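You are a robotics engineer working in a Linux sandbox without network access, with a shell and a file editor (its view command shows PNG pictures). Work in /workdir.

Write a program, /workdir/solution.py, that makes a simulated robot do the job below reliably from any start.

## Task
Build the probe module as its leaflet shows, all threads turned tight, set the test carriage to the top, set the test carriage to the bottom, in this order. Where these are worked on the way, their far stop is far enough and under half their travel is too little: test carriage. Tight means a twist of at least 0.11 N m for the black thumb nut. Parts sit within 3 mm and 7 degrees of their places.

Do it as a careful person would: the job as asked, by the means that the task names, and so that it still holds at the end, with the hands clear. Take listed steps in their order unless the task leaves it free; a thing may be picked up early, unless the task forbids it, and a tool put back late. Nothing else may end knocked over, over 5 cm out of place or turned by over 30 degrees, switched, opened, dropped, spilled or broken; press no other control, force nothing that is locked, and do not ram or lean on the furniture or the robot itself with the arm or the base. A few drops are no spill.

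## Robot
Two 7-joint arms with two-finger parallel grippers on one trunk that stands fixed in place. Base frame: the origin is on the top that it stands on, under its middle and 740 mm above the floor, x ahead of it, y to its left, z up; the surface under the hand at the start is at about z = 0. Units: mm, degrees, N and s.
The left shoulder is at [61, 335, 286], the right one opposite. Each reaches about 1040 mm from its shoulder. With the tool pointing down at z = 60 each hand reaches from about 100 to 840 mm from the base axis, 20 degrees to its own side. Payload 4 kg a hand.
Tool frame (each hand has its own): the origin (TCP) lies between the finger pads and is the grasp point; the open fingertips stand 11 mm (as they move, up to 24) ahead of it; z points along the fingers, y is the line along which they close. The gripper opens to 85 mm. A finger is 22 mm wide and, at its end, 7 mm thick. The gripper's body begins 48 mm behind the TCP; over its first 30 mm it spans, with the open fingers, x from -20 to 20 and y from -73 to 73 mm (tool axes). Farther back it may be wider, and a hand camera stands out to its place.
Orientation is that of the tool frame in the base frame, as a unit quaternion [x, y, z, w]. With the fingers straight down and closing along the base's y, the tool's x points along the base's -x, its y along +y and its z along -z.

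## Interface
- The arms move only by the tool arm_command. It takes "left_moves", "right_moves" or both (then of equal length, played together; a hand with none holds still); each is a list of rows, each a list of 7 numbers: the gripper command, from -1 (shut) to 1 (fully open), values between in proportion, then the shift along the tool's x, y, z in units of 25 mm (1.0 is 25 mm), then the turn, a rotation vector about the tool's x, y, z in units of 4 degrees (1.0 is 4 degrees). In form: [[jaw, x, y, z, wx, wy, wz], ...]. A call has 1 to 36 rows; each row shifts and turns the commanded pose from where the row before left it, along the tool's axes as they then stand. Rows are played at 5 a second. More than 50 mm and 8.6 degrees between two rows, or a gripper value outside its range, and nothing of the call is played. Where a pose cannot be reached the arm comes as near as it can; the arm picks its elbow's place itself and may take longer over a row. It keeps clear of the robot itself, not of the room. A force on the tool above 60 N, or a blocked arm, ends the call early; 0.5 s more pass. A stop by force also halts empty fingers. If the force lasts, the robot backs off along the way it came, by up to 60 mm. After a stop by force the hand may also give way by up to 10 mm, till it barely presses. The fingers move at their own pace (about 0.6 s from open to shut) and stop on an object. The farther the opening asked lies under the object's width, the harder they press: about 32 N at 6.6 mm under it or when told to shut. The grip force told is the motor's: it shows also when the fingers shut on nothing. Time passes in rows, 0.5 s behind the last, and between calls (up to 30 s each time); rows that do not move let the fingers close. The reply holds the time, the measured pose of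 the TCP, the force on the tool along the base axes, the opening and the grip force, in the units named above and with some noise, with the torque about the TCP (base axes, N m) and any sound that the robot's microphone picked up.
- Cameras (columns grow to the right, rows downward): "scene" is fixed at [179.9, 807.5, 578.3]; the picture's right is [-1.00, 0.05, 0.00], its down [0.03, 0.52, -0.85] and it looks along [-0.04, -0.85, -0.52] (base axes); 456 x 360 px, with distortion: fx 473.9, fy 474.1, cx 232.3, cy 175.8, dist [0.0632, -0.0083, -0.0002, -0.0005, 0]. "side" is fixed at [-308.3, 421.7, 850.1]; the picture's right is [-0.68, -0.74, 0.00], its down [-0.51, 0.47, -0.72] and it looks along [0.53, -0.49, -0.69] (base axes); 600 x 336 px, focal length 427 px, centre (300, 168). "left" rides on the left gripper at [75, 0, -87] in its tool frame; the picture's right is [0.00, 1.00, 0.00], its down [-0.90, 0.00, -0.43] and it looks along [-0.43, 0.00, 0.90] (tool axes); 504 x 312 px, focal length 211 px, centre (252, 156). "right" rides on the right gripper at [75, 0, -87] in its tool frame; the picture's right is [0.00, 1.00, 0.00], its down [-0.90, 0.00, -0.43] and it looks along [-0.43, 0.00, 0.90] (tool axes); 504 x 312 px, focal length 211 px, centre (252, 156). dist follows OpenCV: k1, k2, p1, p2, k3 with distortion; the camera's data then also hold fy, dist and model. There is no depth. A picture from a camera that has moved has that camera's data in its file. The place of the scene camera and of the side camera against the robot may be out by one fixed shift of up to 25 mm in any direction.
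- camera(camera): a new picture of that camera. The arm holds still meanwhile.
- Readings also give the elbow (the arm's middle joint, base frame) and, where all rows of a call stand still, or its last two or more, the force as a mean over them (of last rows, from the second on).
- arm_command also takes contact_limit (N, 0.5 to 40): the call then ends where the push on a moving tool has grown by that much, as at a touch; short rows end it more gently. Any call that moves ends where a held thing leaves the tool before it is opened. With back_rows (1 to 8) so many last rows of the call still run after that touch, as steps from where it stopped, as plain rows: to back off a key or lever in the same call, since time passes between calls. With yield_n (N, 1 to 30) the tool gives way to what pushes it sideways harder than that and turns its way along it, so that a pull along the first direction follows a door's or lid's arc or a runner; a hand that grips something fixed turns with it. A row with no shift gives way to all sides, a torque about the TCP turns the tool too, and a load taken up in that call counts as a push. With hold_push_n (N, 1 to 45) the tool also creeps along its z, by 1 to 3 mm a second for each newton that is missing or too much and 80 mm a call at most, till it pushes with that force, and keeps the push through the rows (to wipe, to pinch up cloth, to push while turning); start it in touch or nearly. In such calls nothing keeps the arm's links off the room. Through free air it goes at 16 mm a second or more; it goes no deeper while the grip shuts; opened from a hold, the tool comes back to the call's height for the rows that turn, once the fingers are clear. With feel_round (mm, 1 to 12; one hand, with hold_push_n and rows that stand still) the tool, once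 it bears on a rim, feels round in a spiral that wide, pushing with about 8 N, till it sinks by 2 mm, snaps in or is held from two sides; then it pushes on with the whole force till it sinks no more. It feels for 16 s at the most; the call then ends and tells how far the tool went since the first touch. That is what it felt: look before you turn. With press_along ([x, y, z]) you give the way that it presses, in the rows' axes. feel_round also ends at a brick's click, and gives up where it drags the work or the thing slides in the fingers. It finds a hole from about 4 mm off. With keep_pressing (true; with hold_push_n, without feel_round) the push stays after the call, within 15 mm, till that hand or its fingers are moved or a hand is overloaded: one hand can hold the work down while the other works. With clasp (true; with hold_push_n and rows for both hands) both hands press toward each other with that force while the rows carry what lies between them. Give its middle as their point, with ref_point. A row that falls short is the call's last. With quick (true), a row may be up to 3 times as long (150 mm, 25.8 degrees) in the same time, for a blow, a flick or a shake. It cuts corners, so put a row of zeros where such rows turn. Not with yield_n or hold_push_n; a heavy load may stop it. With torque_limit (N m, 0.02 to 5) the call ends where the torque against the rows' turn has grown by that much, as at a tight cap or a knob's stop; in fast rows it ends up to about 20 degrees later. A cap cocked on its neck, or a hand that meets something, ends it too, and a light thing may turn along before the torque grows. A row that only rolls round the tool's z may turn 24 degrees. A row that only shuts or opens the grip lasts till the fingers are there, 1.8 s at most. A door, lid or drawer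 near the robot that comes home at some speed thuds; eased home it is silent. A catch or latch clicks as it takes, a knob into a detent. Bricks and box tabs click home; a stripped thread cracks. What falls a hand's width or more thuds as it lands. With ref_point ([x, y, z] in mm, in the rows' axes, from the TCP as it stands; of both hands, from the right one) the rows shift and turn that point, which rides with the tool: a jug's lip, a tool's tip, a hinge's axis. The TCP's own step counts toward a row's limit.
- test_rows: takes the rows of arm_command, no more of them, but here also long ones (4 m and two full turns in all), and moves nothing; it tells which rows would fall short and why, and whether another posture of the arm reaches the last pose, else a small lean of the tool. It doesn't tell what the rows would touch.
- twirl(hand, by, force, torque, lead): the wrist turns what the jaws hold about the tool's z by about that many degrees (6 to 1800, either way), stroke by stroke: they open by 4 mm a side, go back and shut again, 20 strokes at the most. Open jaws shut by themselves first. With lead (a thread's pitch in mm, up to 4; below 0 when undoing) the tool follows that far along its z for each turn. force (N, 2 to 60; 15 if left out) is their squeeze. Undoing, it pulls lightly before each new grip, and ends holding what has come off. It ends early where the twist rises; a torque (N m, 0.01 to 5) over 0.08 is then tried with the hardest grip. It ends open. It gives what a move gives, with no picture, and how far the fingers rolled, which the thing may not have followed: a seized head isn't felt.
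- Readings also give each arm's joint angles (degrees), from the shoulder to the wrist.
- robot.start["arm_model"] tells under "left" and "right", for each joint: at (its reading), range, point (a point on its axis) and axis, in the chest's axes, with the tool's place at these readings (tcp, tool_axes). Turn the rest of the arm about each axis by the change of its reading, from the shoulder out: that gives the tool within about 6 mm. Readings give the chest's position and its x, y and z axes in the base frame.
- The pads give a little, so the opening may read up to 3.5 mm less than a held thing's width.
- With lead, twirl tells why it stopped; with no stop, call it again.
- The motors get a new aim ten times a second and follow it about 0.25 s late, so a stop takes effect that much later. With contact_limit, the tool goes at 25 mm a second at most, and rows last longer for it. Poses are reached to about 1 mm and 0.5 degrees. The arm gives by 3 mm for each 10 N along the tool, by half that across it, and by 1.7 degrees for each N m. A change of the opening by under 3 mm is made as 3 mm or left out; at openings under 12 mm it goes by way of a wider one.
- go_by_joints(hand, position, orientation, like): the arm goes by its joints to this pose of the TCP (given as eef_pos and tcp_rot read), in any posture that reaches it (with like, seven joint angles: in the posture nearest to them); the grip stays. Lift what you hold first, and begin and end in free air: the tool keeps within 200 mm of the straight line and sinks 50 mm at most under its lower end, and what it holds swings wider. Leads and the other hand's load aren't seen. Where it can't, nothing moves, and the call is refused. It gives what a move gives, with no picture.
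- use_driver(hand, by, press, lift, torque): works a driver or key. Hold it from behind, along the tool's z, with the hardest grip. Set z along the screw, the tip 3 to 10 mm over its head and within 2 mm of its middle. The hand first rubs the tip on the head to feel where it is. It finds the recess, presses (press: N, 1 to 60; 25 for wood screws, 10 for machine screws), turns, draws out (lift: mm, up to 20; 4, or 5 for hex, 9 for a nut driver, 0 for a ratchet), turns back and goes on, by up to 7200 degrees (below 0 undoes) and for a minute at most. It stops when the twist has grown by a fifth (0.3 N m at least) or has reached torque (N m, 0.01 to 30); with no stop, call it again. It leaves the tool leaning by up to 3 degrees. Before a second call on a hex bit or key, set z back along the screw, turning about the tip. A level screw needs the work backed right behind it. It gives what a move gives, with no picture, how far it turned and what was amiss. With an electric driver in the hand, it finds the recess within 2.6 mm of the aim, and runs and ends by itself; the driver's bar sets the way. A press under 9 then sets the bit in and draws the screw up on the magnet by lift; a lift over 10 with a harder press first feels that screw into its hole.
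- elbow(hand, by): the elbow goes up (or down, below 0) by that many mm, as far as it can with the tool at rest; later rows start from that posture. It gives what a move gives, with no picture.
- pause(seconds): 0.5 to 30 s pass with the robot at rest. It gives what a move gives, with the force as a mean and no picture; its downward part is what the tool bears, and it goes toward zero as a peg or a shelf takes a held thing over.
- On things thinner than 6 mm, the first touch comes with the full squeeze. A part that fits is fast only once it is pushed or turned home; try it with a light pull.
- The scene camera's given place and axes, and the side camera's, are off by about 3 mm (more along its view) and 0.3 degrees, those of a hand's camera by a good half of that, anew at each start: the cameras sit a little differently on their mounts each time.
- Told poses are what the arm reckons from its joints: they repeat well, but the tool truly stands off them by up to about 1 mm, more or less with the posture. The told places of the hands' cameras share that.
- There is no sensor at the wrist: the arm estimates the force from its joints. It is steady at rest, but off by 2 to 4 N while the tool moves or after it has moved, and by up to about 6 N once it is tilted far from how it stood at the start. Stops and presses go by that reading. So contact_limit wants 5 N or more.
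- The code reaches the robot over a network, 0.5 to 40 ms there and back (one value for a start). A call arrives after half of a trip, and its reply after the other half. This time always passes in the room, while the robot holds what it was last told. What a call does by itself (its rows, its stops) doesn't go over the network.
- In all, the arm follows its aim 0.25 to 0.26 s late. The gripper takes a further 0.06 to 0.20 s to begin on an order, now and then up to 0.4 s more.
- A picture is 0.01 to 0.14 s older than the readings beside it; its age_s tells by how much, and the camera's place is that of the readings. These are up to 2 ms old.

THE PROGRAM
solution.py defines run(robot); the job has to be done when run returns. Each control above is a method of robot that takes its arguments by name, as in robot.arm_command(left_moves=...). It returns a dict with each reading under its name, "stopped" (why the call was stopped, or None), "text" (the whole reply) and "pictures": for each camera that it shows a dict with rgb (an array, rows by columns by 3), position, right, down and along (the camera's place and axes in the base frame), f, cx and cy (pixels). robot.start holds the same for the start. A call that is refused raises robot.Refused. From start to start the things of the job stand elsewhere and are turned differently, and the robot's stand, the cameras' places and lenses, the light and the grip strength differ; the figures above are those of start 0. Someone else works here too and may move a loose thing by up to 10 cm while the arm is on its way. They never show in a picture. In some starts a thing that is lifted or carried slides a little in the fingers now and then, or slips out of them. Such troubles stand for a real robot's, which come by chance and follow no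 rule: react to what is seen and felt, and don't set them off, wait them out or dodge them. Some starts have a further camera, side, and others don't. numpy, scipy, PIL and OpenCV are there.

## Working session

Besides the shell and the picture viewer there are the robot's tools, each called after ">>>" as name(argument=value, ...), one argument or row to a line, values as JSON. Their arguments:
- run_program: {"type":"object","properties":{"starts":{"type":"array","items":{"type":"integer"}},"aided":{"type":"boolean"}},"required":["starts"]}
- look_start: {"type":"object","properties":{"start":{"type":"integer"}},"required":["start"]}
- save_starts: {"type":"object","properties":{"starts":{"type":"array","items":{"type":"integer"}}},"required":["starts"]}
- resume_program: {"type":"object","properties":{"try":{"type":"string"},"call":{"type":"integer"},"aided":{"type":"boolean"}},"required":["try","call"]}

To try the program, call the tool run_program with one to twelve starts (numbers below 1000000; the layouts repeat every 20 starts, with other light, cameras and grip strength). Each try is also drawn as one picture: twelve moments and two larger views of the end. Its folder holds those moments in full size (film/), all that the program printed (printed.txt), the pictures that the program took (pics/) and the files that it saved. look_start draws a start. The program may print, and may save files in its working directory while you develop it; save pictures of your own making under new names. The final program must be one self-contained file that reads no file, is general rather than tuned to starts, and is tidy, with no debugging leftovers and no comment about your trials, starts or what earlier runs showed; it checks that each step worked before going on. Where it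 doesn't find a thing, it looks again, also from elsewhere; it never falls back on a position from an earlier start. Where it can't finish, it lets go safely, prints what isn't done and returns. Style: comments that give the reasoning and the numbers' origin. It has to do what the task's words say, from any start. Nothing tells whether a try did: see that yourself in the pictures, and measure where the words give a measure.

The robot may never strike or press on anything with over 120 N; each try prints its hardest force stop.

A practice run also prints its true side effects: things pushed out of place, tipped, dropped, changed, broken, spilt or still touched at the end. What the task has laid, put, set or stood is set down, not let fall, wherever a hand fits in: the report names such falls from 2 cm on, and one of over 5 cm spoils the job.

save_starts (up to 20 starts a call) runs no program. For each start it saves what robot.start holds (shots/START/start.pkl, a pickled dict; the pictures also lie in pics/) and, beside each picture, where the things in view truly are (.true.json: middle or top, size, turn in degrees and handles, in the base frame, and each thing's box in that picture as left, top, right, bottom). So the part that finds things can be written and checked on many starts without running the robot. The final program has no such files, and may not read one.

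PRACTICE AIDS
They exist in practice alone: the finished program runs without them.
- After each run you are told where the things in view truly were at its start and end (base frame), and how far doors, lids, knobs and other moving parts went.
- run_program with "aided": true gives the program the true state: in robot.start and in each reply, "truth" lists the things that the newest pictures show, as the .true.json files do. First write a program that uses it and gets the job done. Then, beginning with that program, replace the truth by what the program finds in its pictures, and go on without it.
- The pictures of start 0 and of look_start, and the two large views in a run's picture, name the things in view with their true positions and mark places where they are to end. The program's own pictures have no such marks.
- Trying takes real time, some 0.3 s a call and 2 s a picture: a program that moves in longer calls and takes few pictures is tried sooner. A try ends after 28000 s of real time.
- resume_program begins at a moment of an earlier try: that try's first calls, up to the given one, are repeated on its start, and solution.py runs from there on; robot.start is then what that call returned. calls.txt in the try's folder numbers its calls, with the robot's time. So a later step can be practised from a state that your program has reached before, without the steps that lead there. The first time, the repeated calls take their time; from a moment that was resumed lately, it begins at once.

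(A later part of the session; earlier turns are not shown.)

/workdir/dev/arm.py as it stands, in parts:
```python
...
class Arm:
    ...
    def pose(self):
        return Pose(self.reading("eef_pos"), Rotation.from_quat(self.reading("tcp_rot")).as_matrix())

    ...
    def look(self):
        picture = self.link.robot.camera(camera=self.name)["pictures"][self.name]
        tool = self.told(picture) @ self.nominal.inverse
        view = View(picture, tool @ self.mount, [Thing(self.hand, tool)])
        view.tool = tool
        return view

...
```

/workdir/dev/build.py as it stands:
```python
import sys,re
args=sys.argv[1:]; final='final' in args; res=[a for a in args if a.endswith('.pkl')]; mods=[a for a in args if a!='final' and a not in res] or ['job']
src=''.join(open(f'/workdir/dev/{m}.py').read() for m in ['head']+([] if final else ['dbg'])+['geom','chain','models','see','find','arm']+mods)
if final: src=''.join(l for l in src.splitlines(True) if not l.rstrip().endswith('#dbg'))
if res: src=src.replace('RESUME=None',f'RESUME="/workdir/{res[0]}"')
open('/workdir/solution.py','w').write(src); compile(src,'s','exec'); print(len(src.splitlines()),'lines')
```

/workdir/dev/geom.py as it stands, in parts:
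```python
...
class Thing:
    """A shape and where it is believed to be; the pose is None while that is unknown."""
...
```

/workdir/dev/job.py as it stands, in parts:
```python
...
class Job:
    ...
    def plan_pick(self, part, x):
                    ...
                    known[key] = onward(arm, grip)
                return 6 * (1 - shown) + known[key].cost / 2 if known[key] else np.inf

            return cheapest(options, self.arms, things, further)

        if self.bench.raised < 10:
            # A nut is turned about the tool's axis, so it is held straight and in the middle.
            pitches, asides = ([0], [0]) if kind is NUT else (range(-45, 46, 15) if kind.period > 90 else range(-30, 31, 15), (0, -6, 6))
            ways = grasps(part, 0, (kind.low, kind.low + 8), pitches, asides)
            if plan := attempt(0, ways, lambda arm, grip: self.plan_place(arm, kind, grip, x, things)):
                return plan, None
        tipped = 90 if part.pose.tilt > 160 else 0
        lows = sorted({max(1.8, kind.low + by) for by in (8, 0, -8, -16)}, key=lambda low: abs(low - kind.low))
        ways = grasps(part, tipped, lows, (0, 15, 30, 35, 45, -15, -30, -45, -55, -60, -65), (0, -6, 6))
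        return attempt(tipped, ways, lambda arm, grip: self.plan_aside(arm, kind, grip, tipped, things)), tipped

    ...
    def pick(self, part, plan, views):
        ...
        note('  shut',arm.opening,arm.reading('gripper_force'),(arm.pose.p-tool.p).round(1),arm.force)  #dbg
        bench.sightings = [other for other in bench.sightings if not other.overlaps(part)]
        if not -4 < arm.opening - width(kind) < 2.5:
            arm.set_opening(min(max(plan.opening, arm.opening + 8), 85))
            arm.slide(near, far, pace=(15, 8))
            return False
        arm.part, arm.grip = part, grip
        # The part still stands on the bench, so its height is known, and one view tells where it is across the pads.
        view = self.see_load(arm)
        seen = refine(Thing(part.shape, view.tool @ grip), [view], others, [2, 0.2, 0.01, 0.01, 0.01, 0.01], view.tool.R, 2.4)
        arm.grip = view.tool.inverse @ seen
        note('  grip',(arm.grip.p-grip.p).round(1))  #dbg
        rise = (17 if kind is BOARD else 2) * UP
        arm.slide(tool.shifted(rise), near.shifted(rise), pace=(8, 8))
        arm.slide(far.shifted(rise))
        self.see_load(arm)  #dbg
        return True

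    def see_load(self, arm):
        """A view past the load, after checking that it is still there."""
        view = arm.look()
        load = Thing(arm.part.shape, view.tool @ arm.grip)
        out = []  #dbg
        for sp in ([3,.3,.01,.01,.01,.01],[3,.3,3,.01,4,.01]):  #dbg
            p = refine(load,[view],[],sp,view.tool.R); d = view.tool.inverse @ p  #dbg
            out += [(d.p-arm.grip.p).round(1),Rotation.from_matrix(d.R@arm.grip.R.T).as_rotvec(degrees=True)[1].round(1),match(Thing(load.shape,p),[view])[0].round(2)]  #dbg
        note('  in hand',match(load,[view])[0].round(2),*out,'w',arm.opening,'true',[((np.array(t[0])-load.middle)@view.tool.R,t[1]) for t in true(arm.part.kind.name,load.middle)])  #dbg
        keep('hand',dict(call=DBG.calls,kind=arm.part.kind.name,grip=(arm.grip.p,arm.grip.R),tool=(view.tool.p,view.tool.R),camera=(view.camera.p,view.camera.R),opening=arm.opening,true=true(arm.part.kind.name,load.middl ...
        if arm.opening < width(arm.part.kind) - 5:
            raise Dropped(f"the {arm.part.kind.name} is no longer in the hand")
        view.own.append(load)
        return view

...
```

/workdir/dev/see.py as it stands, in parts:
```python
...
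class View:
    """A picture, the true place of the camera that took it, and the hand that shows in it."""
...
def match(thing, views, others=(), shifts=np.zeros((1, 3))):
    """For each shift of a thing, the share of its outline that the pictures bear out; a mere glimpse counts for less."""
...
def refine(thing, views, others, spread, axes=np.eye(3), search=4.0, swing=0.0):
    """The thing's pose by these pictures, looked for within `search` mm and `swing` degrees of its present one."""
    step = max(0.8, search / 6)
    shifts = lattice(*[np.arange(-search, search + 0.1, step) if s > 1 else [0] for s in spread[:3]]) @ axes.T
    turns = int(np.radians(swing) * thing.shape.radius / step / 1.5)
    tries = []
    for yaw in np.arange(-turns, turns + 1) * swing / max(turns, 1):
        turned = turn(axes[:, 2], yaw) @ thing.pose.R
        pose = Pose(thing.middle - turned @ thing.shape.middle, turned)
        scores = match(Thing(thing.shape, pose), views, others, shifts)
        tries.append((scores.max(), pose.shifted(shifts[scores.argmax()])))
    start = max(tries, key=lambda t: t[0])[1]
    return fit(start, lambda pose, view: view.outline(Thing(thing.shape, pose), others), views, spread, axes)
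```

>>> run_program(
  starts=[0,10],
  aided=true,
)

```text
start 0: the program ran to its end; ended at 265 s after 142 calls; force stops 0; side effects: none; picture: runs/021_start0/film.png
truly, at the start (base frame, mm): brass guide bush middle [92.0, 116.0, 10.0], turned -79.0 degrees; red probe plunger middle [244.0, 233.0, 28.0], turned -174.0 degrees; blue coil spring middle [250.0, 306.0, 17.0], turned 58.0 degrees; green sensor board middle [382.0, 229.0, 20.0], turned -67.0 degrees; small square motor middle [163.0, -124.0, 21.0], turned 91.0 degrees; spacer tube middle [135.0, -43.0, 29.0], turned -44.0 degrees; spacer tube middle [163.0, -208.0, 29.0], turned 21.0 degrees; white module cover middle [230.0, -303.0, 30.0], turned 149.0 degrees; yellow encoder wheel middle [302.0, -105.0, 6.0], turned 110.0 degrees; black thumb nut middle [355.0, 86.0, 7.0], turned 80.0 degrees; black thumb nut middle [300.0, -56.0, 7.0], turned -7.0 degrees; test carriage middle [365.0, 53.0, 63.0], slid to 0.0 (shut 0.0, open 150.0); probe module leaflet middle [584.0, -199.0, 133.0], turned -89.0 degrees; wooden parts holder middle [341.0, 212.0, 12.0], turned -67.0 degrees; purple motor driver middle [355.0, 355.0, 13.0], turned -90.0 degrees; yellow fuse module middle [285.0, 355.0, 14.0], turned -90.0 degrees
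truly, at the end (base frame, mm): brass guide bush middle [173.0, 176.0, 10.0], turned -111.0 degrees; red probe plunger middle [244.0, 233.0, 28.0], turned -174.0 degrees; blue coil spring middle [250.0, 306.0, 17.0], turned 58.0 degrees; green sensor board middle [382.0, 229.0, 20.0], turned -67.0 degrees; small square motor middle [163.0, -124.0, 21.0], turned 91.0 degrees; spacer tube middle [135.0, -43.0, 29.0], turned -44.0 degrees; spacer tube middle [163.0, -208.0, 29.0], turned 21.0 degrees; white module cover middle [230.0, -303.0, 30.0], turned 149.0 degrees; yellow encoder wheel middle [302.0, -105.0, 6.0], turned 110.0 degrees; black thumb nut middle [355.0, 86.0, 7.0], turned 80.0 degrees; black thumb nut middle [300.0, -56.0, 7.0], turned -7.0 degrees; test carriage middle [365.0, 53.0, 63.0], slid to 0.0 (shut 0.0, open 150.0)
truly, parts that move: test carriage slides from 0 (shut) to 150 (open) mm: 0 at the start, 0 to 0 on the way, 0 at the end
Stopped, because it did not end up in its place. Not done: the guide bush, the plunger, the spring, the sensor board, the motor, the encoder wheel, the spacer tube, the spacer tube, the cover, the thumb nut, the thumb nut, the carriage's run to the top and the bottom.

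start 10: the program ran to its end; ended at 341 s after 165 calls; force stops 0; side effects: none; picture: runs/021_start10/film.png
truly, at the start (base frame, mm): brass guide bush middle [462.0, 151.0, 10.0], turned -166.0 degrees; red probe plunger middle [214.0, 277.0, 28.0], turned -95.0 degrees; blue coil spring middle [201.0, 78.0, 17.0], turned 51.0 degrees; green sensor board middle [396.0, 179.0, 20.0], turned -98.0 degrees; small square motor middle [319.0, -117.0, 21.0], turned -122.0 degrees; spacer tube middle [364.0, -199.0, 29.0], turned 146.0 degrees; spacer tube middle [336.0, -61.0, 29.0], turned 146.0 degrees; white module cover middle [127.0, -148.0, 30.0], turned 60.0 degrees; yellow encoder wheel middle [304.0, 118.0, 6.0], turned -125.0 degrees; black thumb nut middle [465.0, -62.0, 7.0], turned -174.0 degrees; black thumb nut middle [285.0, -243.0, 7.0], turned -43.0 degrees; test carriage middle [415.0, 53.0, 63.0], slid to 0.0 (shut 0.0, open 150.0); probe module leaflet middle [630.0, -221.0, 133.0], turned -90.0 degrees; wooden parts holder middle [353.0, 185.0, 12.0], turned -98.0 degrees; purple motor driver middle [405.0, 355.0, 13.0], turned -90.0 degrees; yellow fuse module middle [335.0, 355.0, 14.0], turned -90.0 degrees
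truly, at the end (base frame, mm): brass guide bush middle [185.0, 177.0, 10.0], turned -166.0 degrees; red probe plunger middle [214.0, 277.0, 28.0], turned -95.0 degrees; blue coil spring middle [201.0, 78.0, 17.0], turned 51.0 degrees; green sensor board middle [396.0, 179.0, 20.0], turned -98.0 degrees; small square motor middle [319.0, -117.0, 21.0], turned -122.0 degrees; spacer tube middle [364.0, -199.0, 29.0], turned 146.0 degrees; spacer tube middle [336.0, -61.0, 29.0], turned 146.0 degrees; white module cover middle [127.0, -148.0, 30.0], turned 60.0 degrees; yellow encoder wheel middle [304.0, 118.0, 6.0], turned -125.0 degrees; black thumb nut middle [465.0, -62.0, 7.0], turned -174.0 degrees; black thumb nut middle [285.0, -243.0, 7.0], turned -43.0 degrees; test carriage middle [415.0, 53.0, 63.0], slid to 0.0 (shut 0.0, open 150.0)
truly, parts that move: test carriage slides from 0 (shut) to 150 (open) mm: 0 at the start, 0 to 0 on the way, 0 at the end
Stopped, because it did not end up in its place. Not done: the guide bush, the plunger, the spring, the sensor board, the motor, the encoder wheel, the spacer tube, the spacer tube, the cover, the thumb nut, the thumb nut, the carriage's run to the top and the bottom.
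```

```bash
cd /workdir && grep -v "     seen" runs/021_start0/log.txt | cut -c1-260 | sed -n 5,45p; grep -c . runs/021_start10/log.txt;  grep -v "     seen" runs/021_start10/log.txt | cut -c1-260 | sed -n 5,18p; ls -la --time-style=full-iso runs/021_start*/log.txt runs/021_start*/pics/000_left.png
```

```text
[  84.0    9 #34] big [(0.0, [-39.0, -328.0, 0.0], 49.4), (0.01, [-19.0, 305.0, -0.0], -54.7), (0.14, [461.0, 502.0, -0.0], 3.6)]
[  84.0   31 #34] STEP 12
[  84.0   33 #34] PLAN guide bush [ 91.4 117.2  10. ] 0 0 0.72 right yaw 45 lean 0 open 36 cost 4.4 tipped None [ 67.  31. -28.  98.  17.  54. 123.] [([92.0, 116.0, 10.0], 0, -79.0, None)]
[ 118.4   35 #38] PLAN guide bush [ 92.  115.7   9.9] 0 0 0.85 right yaw 45 lean 0 open 36 cost 3.6 tipped None [ 67.  31. -28.  99.  17.  54. 123.] [([92.0, 116.0, 10.0], 0, -79.0, None)]
[ 122.0   35 #40]   near [0.1 0.  0.2] 0.86 [ 92.  115.8  10.1] 0.0 0.0 [([92.0, 116.0, 10.0], 0, -79.0, None)]
[ 126.6   35 #43]   shut 21.9 31.9 [-0.   0.1 -0. ] [-0.9 -0.2  0.4]
[ 126.6   35 #44]   in hand 0.52 [1.4 0.1 0. ] 0.0 0.71 [0.  0.  2.3] 0.9 0.7 w 21.9 true [(array([0.96, 1.16, 0.48]), 0)]
[ 126.6   35 #44]   grip [-2.8  0.  -0. ]
[ 130.2   35 #47]   in hand 0.01 [4.2 0.  0. ] -0.0 0.68 [2.9 0.  1.5] -1.3 0.72 w 21.9 true [(array([3.87, 0.3 , 1.  ]), 0)]
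[ 130.2   36 #47] ASIDE [172. 175.  36.] 15 0 [ 77.  38.  -0.  87.   0.  55. 118.]
[ 133.7   36 #50]   in hand 0.07 [4.2 0.2 0. ] -0.0 0.69 [2.8 0.1 1.7] -1.4 0.73 w 21.9 true [(array([3.7 , 0.02, 1.14]), 1)]
[ 133.7   37 #50] ASIDE [172. 135.  36.] 15 0 [ 76.  34.  -0.  95.   0.  51. 119.]
[ 136.8   37 #52]    > arm_command stopped in row 9 (right hand): the force on the tool changed by as much as was asked; the commanded pose now lies on the row's line, as far along as the tool got
[ 139.1   37 #52]   down [0.3 0.3 0.6] [2.1 0.1 0.3]
[ 140.6   37 #54]   ease [0. 0. 0.] [2.1 0.1 0.3] [ 2.  -0.1  0.1]
[ 143.8   37 #56] TROUBLE it did not end up in its place
[ 143.8   38 #56] PLAN guide bush [175.2 136.   10. ] 0 -30 0.52 right yaw 15 lean 0 open 36 cost 3.2 tipped None [ 76.  32.  -0.  93.   0.  55. 119.] [([172.0, 175.0, 99.0], 1, -110.0, None)]
[ 147.1   40 #59] PLAN guide bush [171.9 135.7   9.8] 0 0 0.9 right yaw 15 lean 0 open 36 cost 3.0 tipped None [ 76.  32.  -0.  93.   0.  55. 119.] [([172.0, 136.0, 10.0], 0, -110.0, None)]
[ 150.5   41 #61]   near [ 0.1  0.  -0.4] 0.88 [172.  135.7   9.3] 0.0 -0.0 [([172.0, 136.0, 10.0], 0, -110.0, None)]
[ 155.4   41 #64]   shut 21.9 31.9 [-0.5  0.4 -0. ] [ 1.3 -0.7  2. ]
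[ 155.4   41 #65]   in hand 0.63 [-0.1  0.1  0. ] 0.0 0.63 [-0.5  0.1  0.6] -0.2 0.63 w 21.9 true [(array([ 0.4 , -0.3 , -0.57]), 0)]
[ 155.4   41 #65]   grip [-2.4  0.   0. ]
[ 158.9   41 #68]   in hand 0.17 [2.3 0.  0. ] -0.0 0.66 [ 2.  -0.   0.1] -1.5 0.69 w 21.9 true [(array([ 3.01,  0.27, -0.48]), 0)]
[ 158.9   41 #68] ASIDE [173. 175.  36.] 15 0 [ 77.  38.  -0.  87.   0.  55. 118.]
[ 161.5   41 #71]   in hand 0.18 [2.3 0.  0. ] -0.0 0.68 [ 1.8 -0.   0.3] -1.4 0.7 w 21.9 true [(array([ 2.86,  0.09, -0.79]), 0)]
[ 161.5   42 #71] ASIDE [173. 175.  36.] 15 0 [ 77.  38.  -0.  87.   0.  55. 118.]
[ 164.3   42 #73]    > arm_command stopped in row 13 (right hand): the force on the tool changed by as much as was asked; the commanded pose now lies on the row's line, as far along as the tool got
[ 167.3   42 #73]   down [ 0.1 -0.1 -1. ] [1.3 1.6 1. ]
[ 168.9   42 #75]   ease [0. 0. 0.] [1.3 1.6 1. ] [1.4 1.5 0.7]
[ 172.3   42 #77] TROUBLE it did not end up in its place
[ 172.3   44 #77] PLAN guide bush [175.3 176.   10. ] 0 0 0.52 right yaw 15 lean 0 open 36 cost 3.2 tipped None [ 77.  36.  -0.  84.   0.  59. 118.] [([173.0, 175.0, 101.0], 0, -110.0, None)]
[ 175.6   46 #80] PLAN guide bush [172.5 175.4   9.8] 0 0 0.88 right yaw 15 lean 0 open 36 cost 3.0 tipped None [ 77.  36.  -0.  85.   0.  59. 118.] [([173.0, 175.0, 10.0], 0, -110.0, None)]
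[ 179.5   46 #82]   near [ 0.2 -0.1 -0.1] 0.87 [172.6 175.3   9.7] 0.0 -0.0 [([173.0, 175.0, 10.0], 0, -110.0, None)]
[ 184.6   46 #85]   shut 21.9 31.8 [-0.1 -0.2  0.6] [1.2 0.7 1.4]
[ 184.6   46 #86]   in hand 0.65 [-0.1  0.   0. ] -0.0 0.64 [-1.1  0.1  1.1] -0.7 0.64 w 21.9 true [(array([-0.37, -0.14, -0.12]), 0)]
[ 184.6   46 #86]   grip [-2.4  0.   0. ]
[ 188.1   47 #89]   in hand 0.24 [ 2.1 -0.1  0. ] -0.0 0.63 [ 1.5 -0.1  0.5] -1.7 0.67 w 21.9 true [(array([ 2.48, -0.34, -0.43]), 0)]
[ 188.1   47 #89] ASIDE [173. 175.  37.] 15 0 [ 77.  38.  -0.  87.   0.  55. 118.]
[ 190.7   47 #92]   in hand 0.29 [ 2.3 -0.   0. ] -0.0 0.69 [ 1.2 -0.   0.9] -1.7 0.73 w 21.9 true [(array([2.19, 0.76, 0.37]), 0)]
[ 190.7   48 #92] ASIDE [173. 175.  37.] 15 0 [ 77.  38.  -0.  87.   0.  55. 118.]
[ 193.7   48 #94]    > arm_command stopped in row 10 (right hand): the force on the tool changed by as much as was asked; the commanded pose now lies on the row's line, as far along as the tool got
310
[  85.0    9 #35] big [(0.1, [661.0, 521.0, 0.0], -47.3), (0.36, [508.0, 571.0, 1.0], -0.4), (0.13, [508.0, 505.0, 0.0], -0.3)]
[  85.0   32 #35] STEP 12
[  85.0   37 #35] PLAN guide bush [462.9 151.6   9.4] 0 0 0.84 right yaw -135 lean 0 open 36 cost 9.2 tipped None [50. 51. -0. 55.  0. 74. -5.] [([462.0, 151.0, 10.0], 0, -166.0, None)]
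[ 128.6   47 #42] PLAN guide bush [462.9 150.2   9. ] 0 0 0.89 right yaw -30 lean 0 open 36 cost 15.2 tipped None [ 50.  51.  -0.  56.   0.  74. 100.] [([462.0, 151.0, 10.0], 0, -166.0, None)]
[ 146.1   57 #46] PLAN guide bush [462.  151.6   9.6] 0 0 0.87 right yaw -30 lean 0 open 29 cost 14.2 tipped None [ 50.  51.  -0.  56.   0.  74. 100.] [([462.0, 151.0, 10.0], 0, -166.0, None)]
[ 156.6   57 #48]   near [ 0.2 -0.1 -0.5] 0.87 [462.2 151.4   9.1] 0.0 -0.0 [([462.0, 151.0, 10.0], 0, -166.0, None)]
[ 161.4   57 #51]   shut 21.2 38.9 [-0.2 -0.  -0.4] [-1.5 -0.5 -0.7]
[ 161.4   57 #52]   in hand 0.57 [ 0.3  0.  -0. ] 0.0 0.6 [ 1.1 -0.  -1.7] -2.1 0.67 w 21.2 true [(array([ 0.42, -0.55, -0.71]), 0)]
[ 161.4   57 #52]   grip [-2.4  0.   0. ]
[ 165.0   57 #55]   in hand 0.07 [ 2.9 -0.1  0. ] -0.0 0.62 [ 2.2 -0.1  0.4] -2.0 0.67 w 21.2 true [(array([ 2.59,  0.11, -1.24]), 0)]
[ 165.0   57 #55] ASIDE [183. 176.  36.] -30 0 [76. 39. -0. 86.  0. 55. 74.]
[ 168.6   58 #58]   in hand 0.11 [2.8 0.  0. ] -0.0 0.68 [2.  0.  0.5] -2.0 0.73 w 21.2 true [(array([ 2.92, -0.14, -1.12]), 0)]
[ 168.6   59 #58] ASIDE [183. 176.  36.] -30 0 [76. 39. -0. 86.  0. 55. 74.]
[ 171.7   59 #60]    > arm_command stopped in row 10 (right hand): the force on the tool changed by as much as was asked; the commanded pose now lies on the row's line, as far along as the tool got
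-rw-r--r-- 1 agent agent  11709 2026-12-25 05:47:45.957495767 +0000 runs/021_start0/log.txt
-rw-r--r-- 1 agent agent 212012 1970-01-01 00:00:00.000000000 +0000 runs/021_start0/pics/000_left.png
-rw-r--r-- 1 agent agent  26244 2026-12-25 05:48:59.639138135 +0000 runs/021_start10/log.txt
-rw-r--r-- 1 agent agent 195151 1970-01-01 00:00:00.000000000 +0000 runs/021_start10/pics/000_left.png
```

```bash
cd /workdir && cat > dev/ed.py <<'E'
def sub(f,a,b,n=1):
    f='/workdir/dev/'+f+'.py'; s=open(f).read(); assert s.count(a)>=1,(f,a); assert n==0 or s.count(a)==1,('many',a); open(f,'w').write(s.replace(a,b))
E
cd dev && python - <<'E'
from ed import sub
sub('job','''        view = self.see_load(arm)
        seen =''','''        self.see_load(arm)  #dbg
        view = arm.look()
        seen =''')
sub('job','''        self.see_load(arm)  #dbg
        view = arm.look()
''','''        view = arm.look()
        self.see_load(arm,View({'rgb':view.rgb,'f':view.f,'cx':view.centre[0]+.5,'cy':view.centre[1]+.5},view.camera,view.own),view.tool)  #dbg
''')
sub('job','''    def see_load(self, arm):
        """A view past the load, after checking that it is still there."""
        view = arm.look()
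''','''    def see_load(self, arm, v=None, t=None):
        """A view past the load, after checking that it is still there."""
        view = v or arm.look()
        if v: view.tool = t  #dbg
''')
sub('job','(kind.low, kind.low + 8)','(kind.low, kind.low + 2.5, kind.low + 8)')
sub('see','''        scores = match(Thing(thing.shape, pose), views, others, shifts)
''','''        scores = match(Thing(thing.shape, pose), views, others, shifts) - 1e-4 * (np.linalg.norm(shifts, axis=1) + abs(yaw))
''')
E
cd .. && python dev/build.py
```

```text
1822 lines
```

>>> run_program(
  starts=[0,10],
  aided=true,
)

```text
start 0: the program ran to its end; ended at 5760 s after 2284 calls; force stops 0; side effects: none; picture: runs/022_start0/film.png
truly, at the start (base frame, mm): brass guide bush middle [92.0, 116.0, 10.0], turned -79.0 degrees; red probe plunger middle [244.0, 233.0, 28.0], turned -174.0 degrees; blue coil spring middle [250.0, 306.0, 17.0], turned 58.0 degrees; green sensor board middle [382.0, 229.0, 20.0], turned -67.0 degrees; small square motor middle [163.0, -124.0, 21.0], turned 91.0 degrees; spacer tube middle [135.0, -43.0, 29.0], turned -44.0 degrees; spacer tube middle [163.0, -208.0, 29.0], turned 21.0 degrees; white module cover middle [230.0, -303.0, 30.0], turned 149.0 degrees; yellow encoder wheel middle [302.0, -105.0, 6.0], turned 110.0 degrees; black thumb nut middle [355.0, 86.0, 7.0], turned 80.0 degrees; black thumb nut middle [300.0, -56.0, 7.0], turned -7.0 degrees; test carriage middle [365.0, 53.0, 63.0], slid to 0.0 (shut 0.0, open 150.0); probe module leaflet middle [584.0, -199.0, 133.0], turned -89.0 degrees; wooden parts holder middle [341.0, 212.0, 12.0], turned -67.0 degrees; purple motor driver middle [355.0, 355.0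, 13.0], turned -90.0 degrees; yellow fuse module middle [285.0, 355.0, 14.0], turned -90.0 degrees
truly, at the end (base frame, mm): brass guide bush middle [271.0, 55.0, 112.0], turned -98.0 degrees; red probe plunger middle [271.0, 55.0, 116.0], turned 166.0 degrees; blue coil spring middle [271.0, 56.0, 149.0], turned 80.0 degrees; green sensor board middle [382.0, 229.0, 20.0], turned -67.0 degrees; small square motor middle [163.0, -124.0, 21.0], turned 91.0 degrees; spacer tube middle [135.0, -43.0, 29.0], turned -44.0 degrees; spacer tube middle [163.0, -208.0, 29.0], turned 21.0 degrees; white module cover middle [230.0, -303.0, 30.0], turned 149.0 degrees; yellow encoder wheel middle [302.0, -105.0, 6.0], turned 110.0 degrees; black thumb nut middle [355.0, 86.0, 7.0], turned 80.0 degrees; black thumb nut middle [300.0, -56.0, 7.0], turned -7.0 degrees; test carriage middle [365.0, 53.0, 120.0], slid to 56.7 (shut 0.0, open 150.0)
truly, parts that move: test carriage slides from 0 (shut) to 150 (open) mm: 0 at the start, 0 to 67.1 on the way, 56.7 at the end
Stopped, because the spring was not found. Not done: the spring, the sensor board, the motor, the encoder wheel, the spacer tube, the spacer tube, the cover, the thumb nut, the thumb nut, the carriage's run to the top and the bottom.

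start 10: the program ran to its end; ended at 624 s after 398 calls; force stops 0; side effects: none; picture: runs/022_start10/film.png
truly, at the start (base frame, mm): brass guide bush middle [462.0, 151.0, 10.0], turned -166.0 degrees; red probe plunger middle [214.0, 277.0, 28.0], turned -95.0 degrees; blue coil spring middle [201.0, 78.0, 17.0], turned 51.0 degrees; green sensor board middle [396.0, 179.0, 20.0], turned -98.0 degrees; small square motor middle [319.0, -117.0, 21.0], turned -122.0 degrees; spacer tube middle [364.0, -199.0, 29.0], turned 146.0 degrees; spacer tube middle [336.0, -61.0, 29.0], turned 146.0 degrees; white module cover middle [127.0, -148.0, 30.0], turned 60.0 degrees; yellow encoder wheel middle [304.0, 118.0, 6.0], turned -125.0 degrees; black thumb nut middle [465.0, -62.0, 7.0], turned -174.0 degrees; black thumb nut middle [285.0, -243.0, 7.0], turned -43.0 degrees; test carriage middle [415.0, 53.0, 63.0], slid to 0.0 (shut 0.0, open 150.0); probe module leaflet middle [630.0, -221.0, 133.0], turned -90.0 degrees; wooden parts holder middle [353.0, 185.0, 12.0], turned -98.0 degrees; purple motor driver middle [405.0, 355.0, 13.0], turned -90.0 degrees; yellow fuse module middle [335.0, 355.0, 14.0], turned -90.0 degrees
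truly, at the end (base frame, mm): brass guide bush middle [321.0, 55.0, 55.0], turned -32.0 degrees; red probe plunger middle [321.0, 55.0, 59.0], turned -95.0 degrees; blue coil spring middle [321.0, 55.0, 92.0], turned 50.0 degrees; green sensor board middle [167.0, 174.0, 2.0], turned -90.0 degrees; small square motor middle [319.0, -117.0, 21.0], turned -122.0 degrees; spacer tube middle [364.0, -199.0, 29.0], turned 146.0 degrees; spacer tube middle [336.0, -61.0, 29.0], turned 146.0 degrees; white module cover middle [127.0, -148.0, 30.0], turned 60.0 degrees; yellow encoder wheel middle [304.0, 118.0, 6.0], turned -125.0 degrees; black thumb nut middle [465.0, -62.0, 7.0], turned -174.0 degrees; black thumb nut middle [285.0, -243.0, 7.0], turned -43.0 degrees; test carriage middle [415.0, 53.0, 63.0], slid to 0.0 (shut 0.0, open 150.0)
truly, parts that move: test carriage slides from 0 (shut) to 150 (open) mm: 0 at the start, 0 to 0 on the way, 0 at the end
Stopped, because the sensor board could not be taken. Not done: the sensor board, the motor, the encoder wheel, the spacer tube, the spacer tube, the cover, the thumb nut, the thumb nut, the carriage's run to the top and the bottom.
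```

```bash
cd /workdir && cat > tmp/lg.sh <<'E'
#!/bin/bash
# lg.sh run start [from] [to] : compact log
grep -v "     seen" /workdir/runs/$(printf %03d $1)_start$2/log.txt | sed -e 's/stopped in row \([0-9]*\) ([a-z]* hand): the force on the tool changed.*/TOUCH \1/' -e 's/; the commanded pose.*//' -e 's/, None)/)/g' -e 's/array(\(\[[^]]*\]\))/\1/g' -e 's/\.0\([],]\)/\1/g' -e 's/  */ /g' -e 's/\[ /[/g' -e 's/^\[\([0-9]*\)\.[0-9] [0-9]* /\1/' | cut -c1-${W:-200}
E
chmod +x tmp/lg.sh; tmp/lg.sh 22 0 | grep -v "big\|in hand\|TOUCH" | head -150
```

```text
0#0] STEP 13
84#34] STEP 12
84#34] PLAN guide bush [91.5 117.1 9.9] 0 0 0.73 right yaw 30 lean 0 open 36 cost 4.5 tipped None [67. 31. -28. 99. 17. 54. 108.] [([92, 116, 10], 0, -79.0)]
118#38] PLAN guide bush [92.1 115.8 9.6] 0 0 0.88 right yaw 30 lean 0 open 36 cost 3.6 tipped None [67. 31. -28. 99. 17. 54. 108.] [([92, 116, 10], 0, -79.0)]
122#40] near [0.2 0.1 -0.5] 0.87 [92.2 115.9 9.1] 0.0 -0.0 [([92, 116, 10], 0, -79.0)]
127#43] shut 21.6 31.7 [0.4 -0. 0.1] [0. -0.7 1.3]
127#44] grip [0.6 0.1 0. ]
130#47] PLACE guide bush yaw 0 cost 5.6 [55. 29. 0. 93. -0. 59. 125.]
135#52] stand [0.1 -0.4 -0.4] [295.1 55.1 -0.4] -0.18 0.76
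141#54] insert [-0.1 -0.1 9.5] [0.4 -0.3 1. ]
144#55] nudge [0.2 0.2 9.4] [-0.3 -1.8 7.4]
144#56] > arm_command the right tool went since the first touch: [1.2, -0.3, -9] | stopped in row 3 (right hand): it sank and bears again, or is held from two sides
149#56] feel [1.3 -0.2 0.2] [0.7 0.7 1.6]
151#58] ease [0. 0. 0.] [0.7 0.7 1.6] [0.7 1. 1.6]
152#59] press [1.1 -0.2 -1. ] [-1.1 -3. 16.1]
154#61] ease [0. -0.1 0.1] [-1.1 -3. 16.1] [1.2 1.2 1.5]
160#67] stand [0. -0. -0.2] [295.2 55.1 -0.6] -0.21 0.71
160#67] CHECK guide bush [0.4 -0. 0.6] 0.87 [270.8 55.2 54.4] [([271, 55, 55], 0, -107.0)]
160#67] STEP 11
160#67] PLAN plunger [244.2 233.6 27.8] 0 0 0.62 right yaw 30 lean 0 open 32 cost 2.9 tipped None [72. 44. -0. 64. 0. 72. 138.] [([244, 233, 28], 0, -174.0)]
165#71] PLAN plunger [244.6 233.1 27.7] 0 0 0.76 right yaw 30 lean 0 open 32 cost 2.5 tipped None [72. 44. -0. 64. 0. 72. 138.] [([244, 233, 28], 0, -174.0)]
169#73] near [0.4 0.1 -0.5] 0.66 [245. 233.2 27.2] 0.0 0.0 [([244, 233, 28], 0, -174.0)]
173#76] shut 18.0 31.9 [-0.1 0.6 0.7] [0. 0.7 2.5]
173#77] grip [1. -0. 0.]
177#80] PLACE plunger yaw 0 cost 5.4 [55. 27. 0. 90. -0. 62. 125.]
181#85] stand [0.1 0.2 0.1] [295.2 55.3 -0.4] -0.16 0.73
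190#87] insert [0.4 0.3 1.1] [2.5 0.7 0.1]
191#88] press [0.5 0.4 1.1] [1.7 -0.9 6.1]
193#90] ease [-0.1 0. 0. ] [1.7 -0.9 6.1] [2.5 0.8 -0.3]
199#96] stand [-0. -0. 0.1] [295.2 55.2 -0.3] -0.22 0.69
199#96] CHECK plunger [0.3 0.6 0.8] 0.74 [271. 55.3 58.4] [([271, 56, 59], 0, 156.0)]
199#96] STEP 10
199#96] PLAN spring [250.4 305.8 16.9] 0 0 0.67 right yaw 45 lean 0 open 26 cost 1.7 tipped None [73. 57. -0. 42. 0. 81. 152.] [([250, 306, 17], 0, 58.0)]
205#100] PLAN spring [250.6 305.5 17. ] 0 0 0.78 right yaw 45 lean 0 open 26 cost 1.1 tipped None [73. 57. -0. 42. 0. 81. 152.] [([250, 306, 17], 0, 58.0)]
209#102] near [-0.2 0.1 0.1] 0.78 [250.4 305.7 17.1] 0.0 -0.0 [([250, 306, 17], 0, 58.0)]
214#105] shut 12.0 32.1 [-0.1 0. 0.1] [1.2 1. 2.8]
214#106] grip [-0.3 -0. 0. ]
218#109] PLACE spring yaw 0 cost 2.1 [55. 29. 0. 93. -0. 58. 125.]
223#114] stand [0.2 0. 0.2] [295.4 55.3 -0.1] -0.2 0.73
230#116] insert [0. 0. 0.] [0.9 0.2 5.2]
231#117] press [0. 0. 0.] [1. 0.3 5.1]
233#119] ease [0. 0. 0.] [1. 0.3 5.1] [1.5 1.1 1.1]
238#125] stand [-0.3 -0. -0.2] [295.2 55.2 -0.2] -0.21 0.69
238#125] CHECK spring [-0.1 0.2 -3.2] 0.59 [270.8 55.3 91.8] [([270, 56, 92], 0, 13.0)]
238#125] TROUBLE it did not end up in its place
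238#125] INSPECT [330. 55. 0.] right 90 40 8.9
250#130] INSPECT [260. 56. 0.] left 90 40 10.0
272#137] PLAN spring [281.3 217.6 17.1] 0 0 0.18 right yaw -30 lean 0 open 26 cost 16.1 tipped None [67. 45. -0. 67. 0. 68. 83.] [([270, 56, 92], 0, 13.0)]
312#144] INSPECT [287. 214. 0.] right -30 0 0.4
315#147] INSPECT [260. 56. 0.] left 90 40 9.1
331#153] INSPECT [340. 55. 0.] left 90 40 2.6
334#156] INSPECT [310. 180. 0.] left 180 0 1.7
342#160] INSPECT [310. 350. 0.] left -120 0 2.1
347#163] INSPECT [110. 180. 0.] left 150 20 3.1
352#166] INSPECT [310. 10. 0.] left 150 0 0.6
356#169] PLAN spring [223.8 100.2 17. ] 0 0 0.22 left yaw 135 lean 0 open 26 cost 10.6 tipped None [55. 10. 0. 128. -0. 41. -9.] [([270, 56, 92], 0, 13.0)]
380#174] INSPECT [224. 100. 0.] left -150 0 2.3
387#177] INSPECT [260. 56. 0.] left 90 40 5.0
396#181] INSPECT [340. 55. 0.] left 90 40 2.9
400#184] INSPECT [310. 180. 0.] left 120 0 2.4
408#188] INSPECT [310. 10. 0.] left 60 0 1.1
414#191] PLAN spring [265.6 100.7 17. ] 0 0 0.27 right yaw -90 lean 15 open 26 cost 13.8 tipped None [69. 45. -0. 69. 5. 80. 19.] [([270, 56, 92], 0, 13.0)]
459#198] INSPECT [266. 135. 0.] right -90 0 1.1
463#201] PLAN spring [276.1 -6.7 17. ] 0 0 0.35 right yaw -15 lean 0 open 19 cost 14.1 tipped None [56. 21. 0. 110. -0. 49. 109.] [([270, 56, 92], 0, 13.0)]
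499#205] INSPECT [276. -6. 0.] right 0 0 0.8
504#208] INSPECT [260. 56. 0.] left 90 40 8.7
517#213] INSPECT [340. 55. 0.] left 90 40 2.3
522#216] PLAN spring [206.3 218.6 17.1] 0 0 0.18 right yaw -30 lean 0 open 26 cost 7.5 tipped None [75. 42. -0. 73. 0. 65. 75.] [([270, 56, 92], 0, 13.0)]
545#223] INSPECT [206. 219. 0.] right -30 0 0.4
549#226] INSPECT [260. 56. 0.] left 90 40 9.3
564#232] PLAN spring [274.1 202.2 17. ] 0 0 0.27 none [([270, 56, 92], 0, 13.0)]
564#232] INSPECT [274. 202. 17.] left 60 0 2.0
600#235] INSPECT [280. 213. 0.] left 90 0 1.1
605#238] INSPECT [260. 56. 0.] left 90 40 3.7
612#242] INSPECT [340. 55. 0.] left 90 40 2.2
617#245] INSPECT [310. 180. 0.] left 90 0 1.7
624#249] INSPECT [310. 350. 0.] left 120 0 1.0
630#252] INSPECT [110. 180. 0.] left 120 20 3.3
637#255] INSPECT [310. 10. 0.] left 120 0 0.8
641#258] PLAN spring [237.5 107.5 17. ] 0 0 0.37 left yaw 105 lean 0 open 26 cost 10.7 tipped None [51. 10. 0. 128. -0. 42. 24.] [([270, 56, 92], 0, 13.0)]
668#263] INSPECT [238. 107. 0.] left -150 20 3.0
675#266] PLAN spring [187.1 -55.3 6.8] 88 148 0.33 none [([270, 56, 92], 0, 13.0)]
675#266] INSPECT [187. -55. 7.] left 180 0 1.4
684#270] INSPECT [166. -55. 0.] left 180 0 0.5
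688#273] INSPECT [260. 56. 0.] left 90 40 5.0
696#276] INSPECT [340. 55. 0.] left 90 40 2.6
701#279] PLAN spring [206.2 220.7 16.8] 0 0 0.25 right yaw -30 lean 0 open 26 cost 7.5 tipped None [75. 43. -0. 72. 0. 65. 75.] [([270, 56, 92], 0, 13.0)]
725#286] INSPECT [206. 220. 0.] right -30 0 1.5
729#289] INSPECT [260. 56. 0.] left 90 40 8.2
745#295] INSPECT [340. 55. 0.] left 90 40 2.3
749#298] INSPECT [110. 180. 0.] left 120 20 3.4
756#301] INSPECT [310. 180. 0.] left 180 0 0.9
761#304] INSPECT [110. 350. 0.] left 180 40 3.1
766#307] INSPECT [310. 350. 0.] left 180 0 1.6
771#310] INSPECT [110. 10. 0.] left 60 0 2.4
776#313] INSPECT [310. 10. 0.] left 150 0 1.4
782#316] INSPECT [510. 180. 0.] left -150 0 1.0
790#320] INSPECT [510. 350. 0.] left 150 0 2.3
797#323] INSPECT [510. 10. 0.] left -120 40 4.2
805#326] INSPECT [110. -160. 0.] left 180 0 2.0
815#331] INSPECT [310. -160. 0.] left 180 0 0.6
820#334] INSPECT [510. -160. 0.] left -150 0 26.5
825#337] INSPECT [110. -330. 0.] left -150 20 2.5
831#340] INSPECT [310. -330. 0.] left -150 20 2.1
837#343] INSPECT [510. -330. 0.] left -90 20 20.3
843#346] CARRIAGE (65,) left -90 30 [84. -65.7 64.4] 24 5.0 [67. 54. 18. 56. 3. 95. -144.]
851#352] stand [-0.9 0.6 0.1] [294.2 55.8 -0.1] 0.02 0.73
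856#355] shut 15.9 [0.6 -0.3 0.8] [1. -3.5 2.8]
861#357] moved 66.3 False [-0.9 -2.5 -0.9] 15.9
861#358] truth [([365, 53, 130], None, None, 66.5)]
865#364] stand [-0. -0.1 0.6] [294.2 55.6 66.8] 0.07 0.74
865#364] truth [([365, 53, 130], None, None, 67.1)]
865#364] INSPECT [379. -64. 0.] left -90 0 1.1
871#368] INSPECT [260. 56. 0.] left -120 20 4.1
879#372] INSPECT [340. 55. 0.] left -90 20 2.6
884#375] INSPECT [310. 10. 0.] left 180 0 1.2
891#379] INSPECT [310. -160. 0.] left 150 0 1.0
896#382] INSPECT [510. 10. 0.] left -90 40 3.6
910#387] INSPECT [510. -160. 0.] left 150 0 26.5
920#391] INSPECT [310. 180. 0.] left 180 0 2.1
928#395] INSPECT [310. -330. 0.] left 120 0 2.4
937#399] INSPECT [510. 180. 0.] left 180 0 2.0
945#403] INSPECT [110. 10. 0.] left 120 0 1.6
954#407] INSPECT [110. -160. 0.] left 90 0 0.9
959#410] INSPECT [510. -330. 0.] right -90 0 21.1
973#415] INSPECT [110. 180. 0.] right -30 0 2.1
984#420] INSPECT [110. -330. 0.] right -90 40 3.8
991#423] INSPECT [310. 350. 0.] right 60 40 4.5
1001#427] INSPECT [510. 350. 0.] right 30 20 3.0
1009#431] INSPECT [110. 350. 0.] right 150 20 7.6
1025#434] TROUBLE the spring was not found
1025#434] INSPECT [170. 329. 0.] right 120 20 2.3
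1030#437] INSPECT [260. 56. 0.] right 120 20 2.3
1037#441] INSPECT [340. 55. 0.] right 90 20 2.1
1043#444] INSPECT [110. 350. 0.] right 120 40 3.2
1052#448] INSPECT [310. 350. 0.] right 120 20 2.7
1058#451] INSPECT [110. 180. 0.] right 120 0 1.0
1063#454] INSPECT [310. 180. 0.] right 90 0 0.7
1068#457] INSPECT [110. 10. 0.] right 180 0 1.9
1075#460] INSPECT [510. 350. 0.] right 90 20 3.6
1083#464] INSPECT [310. 10. 0.] right 90 0 2.2
1093#469] PLAN spring [232.8 179.5 31. ] 0 0 0.39 none [([270, 56, 159], 0, 13.0)]
1093#469] INSPECT [233. 180. 31.] right 150 0 1.2
1127#473] INSPECT [222. 185. 0.] right 150 0 0.3
1132#476] INSPECT [260. 56. 0.] right 120 20 2.5
1138#480] PLAN spring [192.6 228.4 17. ] 0 0 0.18 right yaw 180 lean 0 open 26 cost 2.3 tipped 0 [76. 43. -0. 71. 0. 66. -77.] [([270, 56, 159], 0, 13.0)]
1148#485] INSPECT [193. 228. 0.] right -150 0 0.9
1154#488] INSPECT [260. 56. 0.] right 120 20 2.2
1161#492] INSPECT [340. 55. 0.] right 90 20 2.0
1166#495] INSPECT [110. 180. 0.] right 180 0 1.5
```

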